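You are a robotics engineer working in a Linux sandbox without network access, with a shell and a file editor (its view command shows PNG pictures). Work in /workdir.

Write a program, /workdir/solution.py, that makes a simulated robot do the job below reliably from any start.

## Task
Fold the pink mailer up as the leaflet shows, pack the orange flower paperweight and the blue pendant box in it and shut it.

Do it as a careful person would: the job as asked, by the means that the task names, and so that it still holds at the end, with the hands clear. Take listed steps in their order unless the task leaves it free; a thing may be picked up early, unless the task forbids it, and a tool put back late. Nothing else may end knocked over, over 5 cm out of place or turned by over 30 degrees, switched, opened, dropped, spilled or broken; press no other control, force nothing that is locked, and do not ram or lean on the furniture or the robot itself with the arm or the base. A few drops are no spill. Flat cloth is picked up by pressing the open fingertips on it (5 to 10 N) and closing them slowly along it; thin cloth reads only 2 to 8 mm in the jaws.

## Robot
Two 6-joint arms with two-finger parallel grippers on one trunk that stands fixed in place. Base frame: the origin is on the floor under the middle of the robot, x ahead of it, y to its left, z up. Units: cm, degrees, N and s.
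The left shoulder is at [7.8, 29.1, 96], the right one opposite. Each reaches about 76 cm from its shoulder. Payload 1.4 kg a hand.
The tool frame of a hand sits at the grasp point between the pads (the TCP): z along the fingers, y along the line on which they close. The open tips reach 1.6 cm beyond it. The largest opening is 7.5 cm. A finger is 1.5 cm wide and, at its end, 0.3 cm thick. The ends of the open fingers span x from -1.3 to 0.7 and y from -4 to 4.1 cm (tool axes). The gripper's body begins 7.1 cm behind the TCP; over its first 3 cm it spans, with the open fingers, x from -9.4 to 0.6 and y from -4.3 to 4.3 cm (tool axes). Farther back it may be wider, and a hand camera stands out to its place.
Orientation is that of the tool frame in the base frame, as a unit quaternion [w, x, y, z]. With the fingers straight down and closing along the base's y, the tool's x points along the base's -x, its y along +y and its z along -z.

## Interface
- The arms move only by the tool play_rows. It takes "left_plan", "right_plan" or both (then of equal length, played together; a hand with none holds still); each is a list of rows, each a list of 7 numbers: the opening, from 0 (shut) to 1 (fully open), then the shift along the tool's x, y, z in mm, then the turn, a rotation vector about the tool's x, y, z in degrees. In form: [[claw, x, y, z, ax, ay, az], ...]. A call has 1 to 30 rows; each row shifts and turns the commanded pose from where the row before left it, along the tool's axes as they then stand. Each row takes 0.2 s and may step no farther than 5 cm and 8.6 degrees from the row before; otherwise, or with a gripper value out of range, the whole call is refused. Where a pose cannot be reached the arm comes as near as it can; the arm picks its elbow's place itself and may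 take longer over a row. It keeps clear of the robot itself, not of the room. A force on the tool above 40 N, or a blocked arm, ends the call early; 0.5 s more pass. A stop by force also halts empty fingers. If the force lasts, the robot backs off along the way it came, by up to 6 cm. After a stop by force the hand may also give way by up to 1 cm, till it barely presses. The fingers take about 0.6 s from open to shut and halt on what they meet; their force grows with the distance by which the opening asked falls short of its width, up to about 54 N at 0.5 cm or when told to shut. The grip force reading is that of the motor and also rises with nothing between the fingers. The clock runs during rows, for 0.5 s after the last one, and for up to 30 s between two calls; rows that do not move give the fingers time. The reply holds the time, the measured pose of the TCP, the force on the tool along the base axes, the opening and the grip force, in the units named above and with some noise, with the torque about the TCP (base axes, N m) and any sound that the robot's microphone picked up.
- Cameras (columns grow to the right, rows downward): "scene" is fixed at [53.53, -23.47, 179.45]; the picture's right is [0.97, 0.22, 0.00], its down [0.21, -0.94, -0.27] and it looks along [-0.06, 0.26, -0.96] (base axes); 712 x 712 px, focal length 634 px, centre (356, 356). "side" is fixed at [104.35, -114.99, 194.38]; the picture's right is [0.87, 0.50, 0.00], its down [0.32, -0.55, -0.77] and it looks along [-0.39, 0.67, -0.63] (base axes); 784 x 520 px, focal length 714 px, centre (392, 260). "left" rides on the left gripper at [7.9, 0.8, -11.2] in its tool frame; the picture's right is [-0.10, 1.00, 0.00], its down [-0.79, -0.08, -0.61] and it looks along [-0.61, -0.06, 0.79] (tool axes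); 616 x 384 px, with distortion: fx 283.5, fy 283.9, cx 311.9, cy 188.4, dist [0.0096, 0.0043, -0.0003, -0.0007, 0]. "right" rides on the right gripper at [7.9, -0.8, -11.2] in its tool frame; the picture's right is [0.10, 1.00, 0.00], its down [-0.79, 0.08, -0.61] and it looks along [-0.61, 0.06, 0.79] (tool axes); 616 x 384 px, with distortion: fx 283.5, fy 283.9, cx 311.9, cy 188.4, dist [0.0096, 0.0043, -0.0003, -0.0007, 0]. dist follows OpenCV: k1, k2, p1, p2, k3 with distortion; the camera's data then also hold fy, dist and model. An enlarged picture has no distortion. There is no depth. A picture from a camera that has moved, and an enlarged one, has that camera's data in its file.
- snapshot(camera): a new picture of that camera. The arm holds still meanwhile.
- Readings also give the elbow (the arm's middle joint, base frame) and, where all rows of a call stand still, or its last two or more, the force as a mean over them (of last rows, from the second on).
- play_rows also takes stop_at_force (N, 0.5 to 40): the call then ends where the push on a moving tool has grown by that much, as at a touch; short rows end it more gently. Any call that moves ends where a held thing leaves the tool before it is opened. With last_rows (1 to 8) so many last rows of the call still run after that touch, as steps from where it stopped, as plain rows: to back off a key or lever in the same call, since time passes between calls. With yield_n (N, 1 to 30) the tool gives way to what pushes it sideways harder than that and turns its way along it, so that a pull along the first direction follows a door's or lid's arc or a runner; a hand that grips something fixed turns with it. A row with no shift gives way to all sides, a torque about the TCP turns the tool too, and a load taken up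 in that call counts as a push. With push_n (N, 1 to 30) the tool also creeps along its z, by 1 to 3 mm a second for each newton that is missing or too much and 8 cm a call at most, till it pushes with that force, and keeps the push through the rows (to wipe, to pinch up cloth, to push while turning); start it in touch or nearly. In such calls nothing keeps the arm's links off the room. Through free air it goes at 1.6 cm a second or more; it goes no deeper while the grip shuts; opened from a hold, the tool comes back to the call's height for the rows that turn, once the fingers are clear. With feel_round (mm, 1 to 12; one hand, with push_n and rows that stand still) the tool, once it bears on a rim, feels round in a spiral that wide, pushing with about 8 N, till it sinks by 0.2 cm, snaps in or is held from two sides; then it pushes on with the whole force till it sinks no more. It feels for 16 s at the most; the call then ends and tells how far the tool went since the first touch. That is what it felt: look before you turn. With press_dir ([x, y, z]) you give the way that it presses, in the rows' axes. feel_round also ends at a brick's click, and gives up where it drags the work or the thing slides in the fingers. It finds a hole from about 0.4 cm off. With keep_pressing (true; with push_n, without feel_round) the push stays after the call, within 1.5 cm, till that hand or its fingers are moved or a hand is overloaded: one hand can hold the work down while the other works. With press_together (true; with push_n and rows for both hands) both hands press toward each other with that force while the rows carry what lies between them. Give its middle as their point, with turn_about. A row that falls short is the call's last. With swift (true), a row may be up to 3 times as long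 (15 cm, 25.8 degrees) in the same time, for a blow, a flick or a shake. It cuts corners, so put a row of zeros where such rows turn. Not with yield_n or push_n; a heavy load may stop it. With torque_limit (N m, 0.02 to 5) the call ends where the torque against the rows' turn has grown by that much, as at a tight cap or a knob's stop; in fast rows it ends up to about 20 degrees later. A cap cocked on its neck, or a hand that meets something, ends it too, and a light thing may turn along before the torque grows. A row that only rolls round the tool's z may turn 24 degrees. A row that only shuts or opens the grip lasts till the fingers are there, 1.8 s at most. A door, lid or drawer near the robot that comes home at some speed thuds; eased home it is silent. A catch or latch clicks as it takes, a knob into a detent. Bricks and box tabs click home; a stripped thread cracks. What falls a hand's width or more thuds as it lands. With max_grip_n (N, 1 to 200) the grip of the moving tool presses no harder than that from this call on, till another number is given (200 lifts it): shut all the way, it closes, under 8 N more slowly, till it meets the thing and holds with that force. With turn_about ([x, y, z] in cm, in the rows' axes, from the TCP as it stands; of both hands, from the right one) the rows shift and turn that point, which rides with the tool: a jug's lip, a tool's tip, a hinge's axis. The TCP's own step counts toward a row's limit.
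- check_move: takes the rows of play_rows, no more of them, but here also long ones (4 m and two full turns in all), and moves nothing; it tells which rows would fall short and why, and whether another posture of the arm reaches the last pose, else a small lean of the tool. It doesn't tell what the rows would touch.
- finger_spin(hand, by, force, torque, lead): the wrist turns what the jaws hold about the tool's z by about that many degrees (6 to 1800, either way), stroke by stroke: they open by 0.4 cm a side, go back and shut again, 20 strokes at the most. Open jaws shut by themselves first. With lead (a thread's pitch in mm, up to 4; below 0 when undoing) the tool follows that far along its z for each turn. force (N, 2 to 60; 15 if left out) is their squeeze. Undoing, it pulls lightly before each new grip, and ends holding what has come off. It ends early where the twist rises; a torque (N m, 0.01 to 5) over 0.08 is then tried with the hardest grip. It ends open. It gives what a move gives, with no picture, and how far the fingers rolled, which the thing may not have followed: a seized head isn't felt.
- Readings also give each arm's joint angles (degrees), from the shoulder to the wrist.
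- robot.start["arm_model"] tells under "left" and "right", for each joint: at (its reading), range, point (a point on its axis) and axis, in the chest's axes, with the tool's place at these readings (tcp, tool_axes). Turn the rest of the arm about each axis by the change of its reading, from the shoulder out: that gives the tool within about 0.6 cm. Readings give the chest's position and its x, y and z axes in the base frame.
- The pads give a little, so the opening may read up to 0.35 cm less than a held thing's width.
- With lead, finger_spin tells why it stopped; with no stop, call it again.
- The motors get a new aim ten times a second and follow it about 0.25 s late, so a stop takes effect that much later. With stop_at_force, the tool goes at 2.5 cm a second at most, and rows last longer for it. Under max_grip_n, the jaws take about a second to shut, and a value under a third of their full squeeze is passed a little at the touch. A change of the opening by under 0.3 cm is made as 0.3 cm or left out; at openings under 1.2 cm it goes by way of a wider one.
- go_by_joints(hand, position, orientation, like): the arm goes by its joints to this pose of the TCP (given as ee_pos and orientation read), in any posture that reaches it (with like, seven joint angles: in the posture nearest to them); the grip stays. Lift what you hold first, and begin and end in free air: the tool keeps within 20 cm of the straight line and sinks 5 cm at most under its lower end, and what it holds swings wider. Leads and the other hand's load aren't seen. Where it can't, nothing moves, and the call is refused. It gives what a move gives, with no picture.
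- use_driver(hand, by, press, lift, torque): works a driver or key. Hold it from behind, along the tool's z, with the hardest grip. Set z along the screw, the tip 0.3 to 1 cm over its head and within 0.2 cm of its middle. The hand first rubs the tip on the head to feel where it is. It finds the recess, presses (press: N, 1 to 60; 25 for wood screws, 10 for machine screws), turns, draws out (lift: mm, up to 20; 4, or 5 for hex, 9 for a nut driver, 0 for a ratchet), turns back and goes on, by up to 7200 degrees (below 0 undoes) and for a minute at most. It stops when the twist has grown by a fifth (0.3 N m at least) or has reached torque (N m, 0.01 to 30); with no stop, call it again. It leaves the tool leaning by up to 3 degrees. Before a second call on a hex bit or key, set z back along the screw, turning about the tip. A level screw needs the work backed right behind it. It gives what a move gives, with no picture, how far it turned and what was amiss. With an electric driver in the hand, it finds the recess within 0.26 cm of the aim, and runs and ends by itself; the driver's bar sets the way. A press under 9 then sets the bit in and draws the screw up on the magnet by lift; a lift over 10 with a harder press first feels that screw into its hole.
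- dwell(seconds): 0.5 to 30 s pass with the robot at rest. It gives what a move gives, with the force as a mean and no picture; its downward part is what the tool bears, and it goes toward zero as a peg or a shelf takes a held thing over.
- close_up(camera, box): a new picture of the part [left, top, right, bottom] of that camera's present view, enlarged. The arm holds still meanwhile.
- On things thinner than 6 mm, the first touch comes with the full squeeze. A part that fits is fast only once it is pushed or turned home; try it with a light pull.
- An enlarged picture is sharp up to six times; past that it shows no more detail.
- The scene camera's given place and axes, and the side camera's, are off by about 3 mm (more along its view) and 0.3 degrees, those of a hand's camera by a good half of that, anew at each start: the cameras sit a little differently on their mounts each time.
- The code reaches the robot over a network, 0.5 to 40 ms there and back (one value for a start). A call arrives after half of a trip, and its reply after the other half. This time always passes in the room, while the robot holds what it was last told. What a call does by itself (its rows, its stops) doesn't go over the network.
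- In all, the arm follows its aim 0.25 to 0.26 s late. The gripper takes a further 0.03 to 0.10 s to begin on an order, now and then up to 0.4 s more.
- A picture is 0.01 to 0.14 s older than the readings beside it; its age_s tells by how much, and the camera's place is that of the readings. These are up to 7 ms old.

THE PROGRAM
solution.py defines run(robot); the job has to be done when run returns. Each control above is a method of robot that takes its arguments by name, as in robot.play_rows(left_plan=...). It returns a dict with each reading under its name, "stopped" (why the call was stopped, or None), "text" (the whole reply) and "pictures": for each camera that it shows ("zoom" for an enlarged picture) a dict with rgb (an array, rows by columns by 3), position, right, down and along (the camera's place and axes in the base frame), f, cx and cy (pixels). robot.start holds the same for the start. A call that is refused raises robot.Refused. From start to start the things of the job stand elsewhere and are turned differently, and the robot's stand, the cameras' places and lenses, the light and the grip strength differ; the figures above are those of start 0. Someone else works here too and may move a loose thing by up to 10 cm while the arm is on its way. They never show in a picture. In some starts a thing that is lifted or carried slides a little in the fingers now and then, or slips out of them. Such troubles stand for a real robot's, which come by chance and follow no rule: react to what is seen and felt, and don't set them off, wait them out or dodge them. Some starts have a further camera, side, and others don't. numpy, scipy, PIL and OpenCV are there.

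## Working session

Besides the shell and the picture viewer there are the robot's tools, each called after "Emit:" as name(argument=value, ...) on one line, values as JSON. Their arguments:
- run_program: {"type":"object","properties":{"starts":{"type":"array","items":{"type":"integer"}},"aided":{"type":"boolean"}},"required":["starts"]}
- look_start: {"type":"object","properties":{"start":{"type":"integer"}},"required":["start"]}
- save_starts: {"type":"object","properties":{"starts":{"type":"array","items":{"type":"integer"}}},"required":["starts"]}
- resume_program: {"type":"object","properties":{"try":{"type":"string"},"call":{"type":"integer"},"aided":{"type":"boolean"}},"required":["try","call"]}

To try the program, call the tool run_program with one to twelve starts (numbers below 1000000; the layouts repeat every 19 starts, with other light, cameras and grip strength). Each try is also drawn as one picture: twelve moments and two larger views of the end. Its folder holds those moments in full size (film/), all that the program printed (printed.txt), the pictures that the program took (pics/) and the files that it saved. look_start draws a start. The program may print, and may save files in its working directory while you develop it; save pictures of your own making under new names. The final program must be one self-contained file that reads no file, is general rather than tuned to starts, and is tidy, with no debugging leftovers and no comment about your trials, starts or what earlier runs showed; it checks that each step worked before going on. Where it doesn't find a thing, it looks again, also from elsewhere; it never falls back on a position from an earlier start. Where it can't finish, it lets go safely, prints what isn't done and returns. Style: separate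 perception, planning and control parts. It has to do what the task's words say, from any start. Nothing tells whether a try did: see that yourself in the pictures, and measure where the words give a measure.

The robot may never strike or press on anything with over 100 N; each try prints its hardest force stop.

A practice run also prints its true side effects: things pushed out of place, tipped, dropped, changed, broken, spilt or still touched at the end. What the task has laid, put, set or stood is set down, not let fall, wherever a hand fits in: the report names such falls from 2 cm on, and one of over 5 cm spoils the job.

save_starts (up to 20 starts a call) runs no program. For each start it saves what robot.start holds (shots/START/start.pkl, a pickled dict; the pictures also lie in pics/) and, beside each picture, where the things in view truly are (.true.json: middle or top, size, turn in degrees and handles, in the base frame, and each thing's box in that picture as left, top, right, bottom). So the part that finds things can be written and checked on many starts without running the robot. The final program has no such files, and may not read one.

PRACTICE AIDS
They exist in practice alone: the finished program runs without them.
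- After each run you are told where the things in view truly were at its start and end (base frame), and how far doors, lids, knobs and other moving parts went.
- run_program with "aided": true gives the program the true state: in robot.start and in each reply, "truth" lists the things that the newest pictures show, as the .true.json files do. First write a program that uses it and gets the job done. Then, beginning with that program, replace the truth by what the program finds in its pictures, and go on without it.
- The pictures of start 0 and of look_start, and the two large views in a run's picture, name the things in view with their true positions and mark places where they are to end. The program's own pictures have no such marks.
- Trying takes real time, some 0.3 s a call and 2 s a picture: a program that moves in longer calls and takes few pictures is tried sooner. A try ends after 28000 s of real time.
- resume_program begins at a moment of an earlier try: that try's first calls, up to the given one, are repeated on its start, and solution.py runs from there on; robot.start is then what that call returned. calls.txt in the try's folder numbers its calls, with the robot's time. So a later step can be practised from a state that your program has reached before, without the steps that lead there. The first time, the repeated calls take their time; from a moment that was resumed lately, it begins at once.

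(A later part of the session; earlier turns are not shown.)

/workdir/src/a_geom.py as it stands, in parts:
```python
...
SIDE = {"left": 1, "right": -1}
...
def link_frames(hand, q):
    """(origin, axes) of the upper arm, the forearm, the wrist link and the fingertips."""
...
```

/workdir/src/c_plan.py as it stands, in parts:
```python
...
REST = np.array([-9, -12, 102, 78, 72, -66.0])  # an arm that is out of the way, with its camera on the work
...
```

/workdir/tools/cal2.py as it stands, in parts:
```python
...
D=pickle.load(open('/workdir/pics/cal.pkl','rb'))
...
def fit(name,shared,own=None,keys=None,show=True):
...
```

```bash
cd /workdir; cat > tools/cal3.py <<'E'
from cal2 import *
def rigid(p,tip,R=np.eye(3)): 
    M=np.zeros((6,6)); M[:3,:3]=R; M[3:,3:]=R; M[:3,3:]=np.radians(np.cross(R.T,tip-p).T); return M
def frame(k): 
    def f(h,q,J,R):
        F=link_frames(h,q); return rigid(np.array([6,30*SIDE[h],96.]),F[3][0]) if k<0 else rigid(F[k][0],F[3][0],F[k][1])
    return f
prev={}
for k,rows in D.items():
    p=REST
    for q,*_ in rows: prev[q.tobytes()]=np.clip((q-p)/3,-1,1); p=q
dirn=lambda h,q,J,R:J*prev[q.tobytes()]
S=lambda *fs:(lambda *a:np.concatenate([f(*a) for f in fs],1))
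for n,f in (('base',frame(-1)),('upper',frame(0)),('fore',frame(1)),('wrist',frame(2)),('dir',dirn),('lash',lash)):
    fit('own '+n,flex,f,show=n in('base',)); fit('shared '+n,S(flex,f),show=False)
fit('own all',flex,S(frame(-1),frame(0),frame(1),frame(2)),show=False)
fit('own base+dir',flex,S(frame(-1),dirn),show=False)
E
cd tools; timeout 200 python3 cal3.py
```

```text
own base chi 1.86 rms [0.09 0.1  0.08 0.17 0.18 0.17] shared [0.04 0.02 0.74 0.64 0.64]
     ('082_start3', 'left') [-0.36 -0.54  0.61  0.46 -0.42  2.24 -0.2  -0.07  0.12  0.13  0.2   0.01  0.46  0.11 -0.08 -0.1  -0.63 -0.03]
     ('082_start3', 'right') [ 0.23 -0.66  0.84 -0.52  0.51  1.01 -0.05  0.04  0.12 -0.12 -0.2  -0.01 -0.04 -0.01 -0.16 -0.36 -1.14 -0.01]
     ('082_start18', 'left') [-0.12 -0.67  1.09 -1.88 -0.34  0.1   0.14  0.24 -0.2  -0.14  0.11 -0.05 -0.29  0.1   0.24  0.03 -0.66  0.01]
     ('082_start18', 'right') [-0.25 -0.15  0.29 -2.69 -0.4   1.04 -0.15  0.27  0.7   0.06 -0.11 -0.06 -1.09 -0.18  0.14 -0.15 -0.65 -0.05]
     ('082_start9', 'left') [ 0.04 -0.61  0.59  1.26  0.56 -4.11 -0.14 -0.04  0.15 -0.06  0.03  0.02  0.92 -0.45 -0.   -0.11 -0.41  0.02]
     ('082_start9', 'right') [ 0.41 -0.28  0.62  1.03  2.16  0.1  -0.08  0.02  0.42 -0.07 -0.05 -0.    0.5   0.34  0.07 -0.12 -0.7  -0.02]
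shared base chi 2.57 rms [0.14 0.14 0.12 0.21 0.24 0.19] shared [ 0.01  0.11  0.9   0.89  0.93  0.08 -0.02  0.14 -0.16 -1.   -2.6 ]
own upper chi 2.64 rms [0.12 0.14 0.16 0.24 0.21 0.21] shared [ 0.    0.07  0.64  0.09 -0.12]
shared upper chi 2.91 rms [0.16 0.15 0.16 0.26 0.28 0.23] shared [ 0.    0.08  0.76  0.02  0.13  2.36  0.01  0.03  0.2  -5.98  0.04]
own fore chi 2.68 rms [0.13 0.15 0.15 0.25 0.23 0.2 ] shared [ 0.01 -0.01  0.78 -0.04  0.45]
shared fore chi 2.93 rms [0.16 0.16 0.16 0.26 0.26 0.22] shared [ 0.    0.06  0.79  0.01  0.33  0.76  0.13  0.17 -0.06 -6.03 -0.17]
own wrist chi 2.58 rms [0.11 0.14 0.15 0.23 0.22 0.22] shared [-0.01  0.07  0.54  0.17  0.05]
shared wrist chi 2.90 rms [0.15 0.15 0.16 0.25 0.27 0.23] shared [-0.02  0.11  0.56  0.16  0.22 -0.44  0.15 -0.26 -0.14 -3.86 -0.17]
own dir chi 2.47 rms [0.13 0.14 0.14 0.24 0.28 0.21] shared [ 0.03  0.07  0.72 -0.08 -0.95]
shared dir chi 2.69 rms [0.15 0.14 0.15 0.24 0.26 0.21] shared [ 0.02  0.1   0.61 -0.13 -0.94 -0.13 -0.09 -0.05 -0.06 -0.1  -0.05]
own lash chi 2.82 rms [0.14 0.16 0.16 0.26 0.31 0.22] shared [ 0.02 -0.01  0.57 -0.2  -0.15]
shared lash chi 2.94 rms [0.16 0.16 0.16 0.25 0.26 0.23] shared [ 0.01  0.02  0.55 -0.32 -3.17 -0.36  0.09  0.16  0.11  0.39]
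own all chi 1.69 rms [0.08 0.09 0.08 0.17 0.19 0.16] shared [0.03 0.07 0.66 0.62 0.36]
own base+dir chi 1.41 rms [0.08 0.08 0.07 0.16 0.17 0.14] shared [ 0.05  0.04  0.64  0.61 -0.87]
```

```bash
cd /workdir; cat > tools/cal4.py <<'E'
import io,contextlib
with contextlib.redirect_stdout(io.StringIO()): from cal3 import *
sub=lambda f,i:(lambda *a:f(*a)[:,i])
sc=lambda f,k:(lambda *a:f(*a)*k)
base=frame(-1)
fit('tool',S(flex,dirn),sc(frame(3),5),show=False)
fit('base wide',S(flex,dirn),sc(base,4))
fit('base shift, shared pitch',S(flex,dirn,sub(base,[3,4])),sc(sub(base,[0,1,2]),3))
fit('shared pitch only',S(flex,dirn,sub(base,[3,4])),show=False)
fit('base rot',S(flex,dirn),sc(sub(base,[3,4]),4),show=False)
def radial(h,q,J,R):
    F=link_frames(h,q); d=F[3][0]-[6,30*SIDE[h],96]; return np.c_[np.r_[d/50,0,0,0]]
fit('pitch+scale',S(flex,dirn,sub(base,[3,4])),radial,show=False)
fit('base shift, shared pitch+dir',S(flex,dirn,sub(base,[3,4])),S(sc(sub(base,[0,1,2]),3),sc(dirn,.3)),show=False)
fit('base shift, shared pitch+flex',S(flex,dirn,sub(base,[3,4])),S(sc(sub(base,[0,1,2]),3),sc(flex,.3)),show=False)
fit('base shift, shared pitch+gain',S(flex,dirn,sub(base,[3,4])),S(sc(sub(base,[0,1,2]),3),lambda h,q,J,R:J*(q-[20,35,90,40,90,0])/57),show=False)
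fit('base shift, shared pitch+lash',S(flex,dirn,sub(base,[3,4]),lash),S(sc(sub(base,[0,1,2]),3)),show=False)
E
cd tools; timeout 200 python3 cal4.py
```

```text
tool chi 2.65 rms [0.15 0.14 0.14 0.23 0.25 0.21] shared [ 0.02  0.09  0.64 -0.11 -0.93 -0.13 -0.09 -0.04 -0.07 -0.1  -0.05]
base wide chi 1.51 rms [0.08 0.08 0.08 0.16 0.16 0.15] shared [ 0.06  0.04  0.68  0.84 -0.41 -0.13 -0.09 -0.04 -0.05 -0.09 -0.08]
     ('082_start3', 'left') [-0.52 -0.08  0.36  0.56 -0.52  2.27 -0.17 -0.04 -0.02  0.11  0.13  0.    0.11  0.04 -0.07 -0.04 -0.29 -0.06]
     ('082_start3', 'right') [ 0.48  0.7  -0.31 -0.45  0.54  1.05 -0.    0.06 -0.03 -0.14 -0.2  -0.01 -0.05 -0.05  0.01 -0.   -0.37 -0.06]
     ('082_start18', 'left') [-0.33 -0.02  0.61 -1.79 -0.47  0.02  0.14  0.2  -0.28 -0.2   0.12 -0.04 -0.11  0.02  0.04  0.01 -0.28 -0.03]
     ('082_start18', 'right') [ 0.03  0.16 -0.19 -2.63 -0.39  1.25 -0.15  0.23  0.56 -0.04 -0.06 -0.05 -0.25 -0.08  0.04 -0.04 -0.21 -0.04]
     ('082_start9', 'left') [ 0.18 -0.13  0.17  1.36  0.52 -4.22 -0.15 -0.04  0.08 -0.11  0.03  0.02  0.2  -0.12 -0.02 -0.04 -0.2   0.06]
     ('082_start9', 'right') [ 0.38  0.01  0.09  1.28  2.1   0.07 -0.11  0.02  0.28 -0.01 -0.03 -0.    0.1   0.09  0.    0.   -0.21 -0.03]
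base shift, shared pitch chi 1.55 rms [0.09 0.08 0.08 0.17 0.16 0.15] shared [ 0.05  0.04  0.67  0.79 -0.48 -0.13 -0.09 -0.03 -0.05 -0.09 -0.08 -0.08 -1.  ]
     ('082_start3', 'left') [-0.27 -0.2   0.41  0.51 -0.53  2.31 -0.18 -0.03  0.    0.13  0.13  0.    0.15  0.05 -0.07]
     ('082_start3', 'right') [ 0.07  0.17 -0.09 -0.47  0.67  0.72 -0.    0.08 -0.02 -0.11 -0.17 -0.02 -0.09 -0.02 -0.  ]
     ('082_start18', 'left') [-0.27 -0.13  0.69 -1.84 -0.4  -0.08  0.13  0.18 -0.27 -0.22  0.12 -0.04 -0.14  0.02  0.07]
     ('082_start18', 'right') [-0.09  0.38 -0.23 -2.62 -0.41  1.32 -0.15  0.22  0.53 -0.04 -0.08 -0.04 -0.32 -0.1   0.05]
     ('082_start9', 'left') [-0.01  0.16  0.    1.45  0.5  -4.18 -0.16 -0.03  0.04 -0.1   0.04  0.02  0.25 -0.17 -0.06]
     ('082_start9', 'right') [ 0.36  0.18  0.05  1.23  2.02  0.25 -0.1   0.01  0.27 -0.02 -0.04 -0.    0.16  0.11  0.02]
shared pitch only chi 2.30 rms [0.13 0.13 0.11 0.19 0.23 0.17] shared [ 0.02  0.14  0.73  0.72 -0.44 -0.15 -0.08 -0.03 -0.06 -0.11 -0.08 -0.1  -1.09]
base rot chi 2.21 rms [0.12 0.13 0.11 0.24 0.22 0.16] shared [ 0.01  0.15  0.75  0.89 -0.39 -0.15 -0.08 -0.04 -0.05 -0.11 -0.08]
pitch+scale chi 1.86 rms [0.1  0.11 0.09 0.18 0.19 0.16] shared [ 0.05  0.05  0.79  0.72 -0.29 -0.14 -0.09 -0.02 -0.03 -0.1  -0.08 -0.09 -1.07]
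base shift, shared pitch+dir chi 1.44 rms [0.08 0.08 0.07 0.16 0.16 0.14] shared [ 0.05  0.04  0.66  0.76 -0.61 -0.13 -0.09 -0.05 -0.06 -0.09 -0.09 -0.09 -1.02]
base shift, shared pitch+flex chi 1.53 rms [0.09 0.08 0.08 0.17 0.16 0.15] shared [ 0.05  0.06  0.66  0.79 -0.51 -0.13 -0.09 -0.03 -0.05 -0.09 -0.08 -0.07 -0.99]
base shift, shared pitch+gain chi 1.50 rms [0.09 0.08 0.07 0.17 0.15 0.15] shared [ 0.06  0.04  0.6   0.92 -0.29 -0.14 -0.08 -0.03 -0.06 -0.1  -0.09 -0.06 -0.99]
base shift, shared pitch+lash chi 1.52 rms [0.09 0.08 0.08 0.17 0.14 0.15] shared [ 0.06  0.01  0.47  0.38 -0.81 -0.13 -0.08 -0.03 -0.04 -0.08 -0.08 -0.1  -1.01  0.01  0.2   0.14  0.12  0.04]
```

```bash
cd /workdir; wc -l src/*.py; cat b4.sh; ps aux | grep -c maps.py; tail -5 /tmp/maps.log
```

```text
   163 src/a_geom.py
    71 src/b_eyes.py
    96 src/b_model.py
   218 src/b_sight.py
   102 src/b_things.py
   212 src/c_plan.py
   183 src/d_ctrl.py
    15 src/dev1.py
    44 src/dev2.py
    55 src/dev3.py
    45 src/dev4.py
    30 src/e1.py
    23 src/e10.py
     9 src/e11.py
    20 src/e12.py
     9 src/e13.py
    27 src/e14.py
    20 src/e15.py
    10 src/e16.py
    14 src/e17.py
    10 src/e18.py
     8 src/e19.py
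    25 src/e2.py
    11 src/e20.py
    11 src/e21.py
     7 src/e22.py
     9 src/e23.py
     7 src/e24.py
     5 src/e25.py
     6 src/e26.py
     4 src/e27.py
     9 src/e28.py
     4 src/e29.py
    18 src/e3.py
    22 src/e30.py
    10 src/e31.py
    28 src/e32.py
    32 src/e33.py
    39 src/e34.py
    46 src/e35.py
    44 src/e36.py
    25 src/e4.py
     7 src/e40.py
     6 src/e41.py
    10 src/e42.py
     4 src/e43.py
     4 src/e44.py
    24 src/e5.py
    16 src/e6.py
     8 src/e7.py
    26 src/e8.py
     6 src/e9.py
   140 src/e_move.py
    90 src/e_order.py
   429 src/e_steps.py
   108 src/extra1.py
   294 src/f_skills.py
   196 src/g_job.py
    26 src/kin0.py
    46 src/lib0.py
   117 src/lib1.py
   505 src/x_lab.py
  3808 total
#!/bin/bash
# b4.sh 'python lines' [run call]   dev build of the whole job
cd /workdir
( cat src/{a_geom,b_model,b_sight,b_things,b_eyes,c_plan,e_steps,e_move,e_order,d_ctrl,f_skills,g_job}.py
if [ "$1" != final ]; then cat src/dev2.py src/dev4.py; echo "$1"
if [ -n "$2" ]; then echo "STATE='$(base64 -w0 runs/$2/mark_$3.pkl)'"; grep "MARK $3 " runs/$2/printed.txt >&2; else echo STATE=None; fi; fi ) > solution.py
python3 -c "import ast;ast.parse(open('solution.py').read())"; python3 -m pyflakes solution.py 2>/dev/null | head
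4
liftLE 0.05
K52 0.76
K88 1.64
liftLI 0.05
LFE 1.28
```

```bash
cd /workdir; cat src/a_geom.py src/b_model.py
```

```text
import copy
from collections import Counter

import cv2
import numpy as np
from scipy.optimize import least_squares
from scipy.spatial import ConvexHull
from scipy.spatial.transform import Rotation

# ============================================================================ geometry

X, Y, Z = np.eye(3)


def unit(v):
    v = np.asarray(v, float)
    return v / np.maximum(np.linalg.norm(v, axis=-1, keepdims=True), 1e-9)


def sin(deg):
    return np.sin(np.radians(deg))


def cos(deg):
    return np.cos(np.radians(deg))


def wrap(deg, period=360):
    return (deg + period / 2) % period - period / 2


def turn(axis, deg):
    """Rotation matrices about a unit axis; the angle may be an array."""
    k = np.cross(np.eye(3), axis)
    deg = np.asarray(deg, float)[..., None, None]
    return np.eye(3) + sin(deg) * k + (1 - cos(deg)) * (k @ k)


def rot_exp(vec):
    return Rotation.from_rotvec(np.radians(vec)).as_matrix()


def rot_log(R):
    return np.degrees(Rotation.from_matrix(R).as_rotvec())


def apply(R, v):
    return (R @ np.asarray(v, float)[..., None])[..., 0]


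def transpose(R):
    return np.swapaxes(R, -1, -2)


# ============================================================================ the arms

SIDE = {"left": 1, "right": -1}
OTHER = {"left": "right", "right": "left"}
JOINT_RANGE = np.array([[-148, 173], [-88, 118], [2, 175], [-88, 88], [2, 178], [-118, 118.0]])
JOINT_FRICTION = np.array([0.3, 1.05, 0.9, 0.7, 0.65, 0.6])  # dead band, degrees
JOINT_STIFFNESS = np.array([80, 80, 80, 10, 10, 10.0])  # N m per radian
UPPER_ARM, FOREARM, WRIST = np.array([0, 0, 26.4]), np.array([-6, 0, 24.5]), 7.4
TIP = np.array([-0.1, 0, 1.6])  # the middle between the fingertips, from the TCP
HAND = np.array([4.4, 0, 16.63]) + TIP  # the same point, from the wrist
FULL_GAP = 7.5
FINGERS_DOWN = np.diag([-1.0, 1, -1])


def link_frames(hand, q):
    """(origin, axes) of the upper arm, the forearm, the wrist link and the fingertips."""
    side = SIDE[hand]
    q = np.moveaxis(np.asarray(q, float), -1, 0)
    swing = turn(Z, -side * q[0])
    upper, fore, wrist = (swing @ turn(Y, a) for a in np.cumsum(q[1:4], axis=0))
    tool = wrist @ turn(X, -side * (q[4] - 90)) @ turn(Z, -side * q[5])
    shoulder = np.array([6, 30 * side, 96]) + 2 * swing[..., 0]
    elbow = shoulder + upper @ UPPER_ARM
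    knuckle = elbow + fore @ FOREARM
    centre = knuckle + WRIST * wrist[..., 2]
    return (shoulder, upper), (elbow, fore), (centre, wrist), (centre + tool @ HAND, tool)


def forward(hand, q):
    return link_frames(hand, q)[3]


def inverse(hand, tip, R):
    """Joint angles for a pose of the fingertips, and the degrees left to the nearest limit."""
    side = SIDE[hand]
    w = np.moveaxis(tip - R @ HAND - [6, 30 * side, 96], -1, 0)
    azimuth = np.degrees(np.arctan2(w[1], w[0]))
    M = turn(Z, -azimuth) @ R
    pitch = np.degrees(np.arctan2(M[..., 0, 2], M[..., 2, 2])) % 360
    yaw = np.degrees(np.arcsin(np.clip(-M[..., 1, 2], -1, 1)))
    M = turn(X, -yaw) @ turn(Y, -pitch) @ M
    roll = np.degrees(np.arctan2(M[..., 1, 0], M[..., 0, 0]))
    out, up = np.hypot(w[0], w[1]) - 2 - WRIST * sin(pitch), w[2] - WRIST * cos(pitch)
    a, b = np.linalg.norm(UPPER_ARM), np.linalg.norm(FOREARM)
    stretch = (out**2 + up**2 - a * a - b * b) / (2 * a * b)
    bend = np.degrees(np.arccos(np.clip(stretch, -1, 1)))
    lift = np.degrees(np.arctan2(out, up) - np.arctan2(b * sin(bend), a + b * cos(bend)))
    elbow = bend + np.degrees(np.arctan2(-FOREARM[0], FOREARM[2]))
    q = np.stack([-side * azimuth, lift, elbow, pitch - lift - elbow, 90 - side * yaw, -side * roll], -1)
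    spare = np.minimum(q - JOINT_RANGE[:, 0], JOINT_RANGE[:, 1] - q).min(-1)
    return q, np.minimum(spare, np.where(stretch < 1, 0.4 * bend - 4, 100 * (1 - stretch) - 4))


def jacobian(hand, q):
    """Shift (cm) and turn (degrees) of the fingertips for a degree of each joint."""
    side = SIDE[hand]
    (shoulder, upper), (elbow, fore), (centre, wrist), (tip, tool) = link_frames(hand, q)
    points = [shoulder - 2 * np.cross(upper[:, 1], Z), shoulder, elbow, elbow + fore @ FOREARM, centre, centre]
    axes = np.array([-side * Z, upper[:, 1], upper[:, 1], upper[:, 1], -side * wrist[:, 0], -side * tool[:, 2]])
    return np.r_[np.radians(np.cross(axes, tip - np.array(points))).T, axes.T]


def beads(a, b, n):
    return np.linspace(np.array(a, float), np.array(b, float), n)


# Spheres (x, y, z, radius) that fill each link, in its frame.
UPPER_BALLS = beads((0, 0, 8, 4), (0, 0, 26.4, 4.2), 4)
FORE_BALLS = np.r_[beads((-5.5, 0, 3, 3.8), (-6, 0, 20, 3.4), 5), [(-6, -1.2, 24.5, 3.6), (-6, 1.2, 24.5, 3.6)]]
WRIST_BALLS = np.array([(-4, 0, -4.5, 3.3), (-4.5, 0, 0, 3.6), (-7.3, 0, 0, 3.6), (0, 0, 0, 3.5)])
PALM_BALLS = np.array(
    [(-4.3, 0, -12.5, 3.2), (-4.3, 0, -15.5, 3.2)]
    + [(x, y, -9.4, 1.6) for x in (-8, -4.3, -0.5) for y in (-3.5, 0, 3.5)]
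    + [(1, 0, -13.7, 1), (3.4, 0, -13.7, 1), (5.8, 0, -13.7, 1), (8.8, 0, -13.7, 2.4)]
)
FINGER_BALLS = np.array(
    [(0, 0.2, -0.4, 0.35), (0.3, 0.25, -1.3, 0.35), (-0.7, 0.25, -1.3, 0.35), (0.2, 0.35, -2.5, 0.45),
     (-1.6, 0.35, -2.5, 0.45), (0.1, 0.55, -4, 0.6), (-1.3, 0.55, -4, 0.6), (-2.6, 0.5, -4, 0.55),
     (-0.2, 0.9, -5.7, 0.9), (-2.2, 0.9, -5.7, 0.9), (-4.2, 0.7, -5.9, 0.8), (-0.5, 1.2, -7.5, 1.2),
     (-3.2, 1.2, -7.5, 1.2), (-5.8, 0.9, -7.6, 0.9), (-8.4, 0.8, -8.2, 0.9)]
)
RADII = np.concatenate([b[:, 3] for b in (UPPER_BALLS, FORE_BALLS, WRIST_BALLS, PALM_BALLS, FINGER_BALLS, FINGER_BALLS)])
FROM_TIP = np.r_[np.full(len(RADII) - 2 * len(FINGER_BALLS), 12.0), -FINGER_BALLS[:, 2], -FINGER_BALLS[:, 2]]


def arm_balls(hand, q, gap):
    """Centres of the spheres that fill an arm, for any number of postures."""
    upper, fore, wrist, tool = link_frames(hand, q)
    finger = FINGER_BALLS[:, :3] + np.asarray(gap, float)[..., None, None] / 2 * Y
    parts = ((upper, UPPER_BALLS), (fore, FORE_BALLS), (wrist, WRIST_BALLS), (tool, PALM_BALLS),
             (tool, finger), (tool, finger * [1, -1, 1]))
    return np.concatenate([p[..., None, :] + balls[..., :3] @ transpose(R) for (p, R), balls in parts], -2)


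class Block:
    """A box-shaped obstacle, given by its corners in a frame."""

    def __init__(self, low, high, origin=(0, 0, 0), axes=np.eye(3)):
        low, high = np.array(low, float), np.array(high, float)
        self.axes, self.half = axes, (high - low) / 2
        self.centre = origin + axes @ (low + high) / 2

    def distance(self, points):
        d = np.abs((points - self.centre) @ self.axes) - self.half
        return np.linalg.norm(np.maximum(d, 0), axis=-1) + np.minimum(d.max(-1), 0)


BEAM = Block((-7.5, -43, 79.8), (16.4, 43, 85.8))
MAST = Block((-7, -5, 85), (3, 5, 160))


# ============================================================================ the mailer

TABLE = 74.0
CARD = 0.3  # thickness
HALF_DEPTH, EAR_U, WALL_U, TOP_U, INNER_U, WING_U = 5.15, 8.49, 8.83, 14.12, 14.81, 7.7
LID_V, TUCK_V = 10.46, 20.42


def blank_panels():
    """name: (parent, point on the crease, way out from it, outline); u to the right, v to the lid."""

    def both(half):
        return half + [(-u, v) for u, v in half[::-1]]

    ear = [(8.5, 5.5), (12.83, 5.5), (13.22, 5.92), (13.22, 8.67), (10.8, 10.07), (8.5, 10.25)]
    front = both([(0.3, -9.35), (0.78, -9.64), (1.07, -10.37), (8.5, -10.37), (8.5, -5.15)])
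    tuck = both([(7.24, 20.42), (7.24, 22.86), (7.07, 23.7), (6.6, 24.42), (5.88, 24.89), (5.04, 25.06)])
    panels = {
        "base": (None, (0, 0), (0, 0), both([(8.83, -5.15), (8.83, 5.15)])),
        "front wall": ("base", (0, -HALF_DEPTH), (0, -1), front),
        "back wall": ("base", (0, HALF_DEPTH), (0, 1), both([(8.5, 5.15), (8.5, 10.46)])),
        "lid": ("back wall", (0, LID_V), (0, 1), both([(7.74, 10.46), (7.74, 20.42)])),
        "tuck flap": ("lid", (0, TUCK_V), (0, 1), tuck),
    }
    for side, s in (("right", 1), ("left", -1)):
        for name, parent, crease, outline in (
            ("front ear", "front wall", EAR_U, [(u, -v) for u, v in ear[::-1]]),
            ("back ear", "back wall", EAR_U, ear),
            ("outer wall", "base", WALL_U, [(8.83, -5.15), (9.4, -5.28), (14.12, -5.28), (14.12, 5.28), (9.4, 5.28), (8.83, 5.15)]),
            ("wall top", side + " outer wall", TOP_U, [(14.12, -4.9), (14.81, -4.87), (14.81, 4.87), (14.12, 4.9)]),
            ("inner wall", side + " wall top", INNER_U, [(14.81, -4.87), (19.88, -4.56), (19.88, 4.56), (14.81, 4.87)]),
            ("lid wing", "lid", WING_U, [(7.74, 10.7), (8.5, 10.85), (9.15, 11.2), (9.85, 11.8), (10.6, 12.6), (12.08, 14.96), (12.08, 18.2), (7.74, 19.75)]),
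        ):
            panels[f"{side} {name}"] = (parent, (s * crease, 0), (s, 0), [(s * u, v) for u, v in outline[::s]])
    flat = lambda points: np.pad(np.array(points, float), [(0, 0)] * (np.ndim(points) - 1) + [(0, 1)])
    return {name: (parent, flat(at), flat(way), flat(outline)) for name, (parent, at, way, outline) in panels.items()}


PANELS = blank_panels()
PANEL_SIDES = {name: ConvexHull(panel[3][:, :2]).equations for name, panel in PANELS.items()}


class Mailer:
    """Where the mailer lies and how far each crease is folded."""

    def __init__(self, xy, yaw, folds=()):
        self.origin, self.yaw = np.array([xy[0], xy[1], TABLE]), yaw
        self.axes = turn(Z, yaw)
        self.folds = {name: 0.0 for name in PANELS}
        self.folds.update(folds)

    def folded(self, changes):
        return Mailer(self.origin, self.yaw, {**self.folds, **changes})

    @property
    def place(self):
        return np.r_[self.origin[:2], self.yaw]

    def put(self, place):
        return Mailer(place[:2], place[2], self.folds)

    def at(self, u, v, height=0.0):
        return self.origin + self.axes @ [u, v, height]

    def way(self, u, v, up=0.0):
        return self.axes @ [u, v, up]

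    def frames(self):
        """For each panel the (origin, axes) that take a point of the flat blank to its place."""
        frames = {"base": (self.origin + CARD / 2 * Z, self.axes)}
        for name, (parent, crease, way, _) in PANELS.items():
            if parent:
                origin, axes = frames[parent]
                fold = turn(np.cross(way, Z), self.folds[name])
                frames[name] = (origin + axes @ (crease - fold @ crease), axes @ fold)
        return frames

    def on(self, panel, u, v, inward=0.0):
        """The place of a panel's point, which is given as on the flat blank."""
        origin, axes = self.frames()[panel]
        return origin + axes @ [u, v, inward]

    def facing(self, panel):
        """The way that a panel's inner face looks."""
        return self.frames()[panel][1][:, 2]

    def distances(self, points):
        """For each panel, how far points are from it."""
        distances = {}
        for name, (origin, axes) in self.frames().items():
            local = (points - origin) @ axes
            beside = (local[..., :2] @ PANEL_SIDES[name][:, :2].T + PANEL_SIDES[name][:, 2]).max(-1)
            distances[name] = np.hypot(np.maximum(beside, 0), local[..., 2]) - CARD / 2
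        return distances
```

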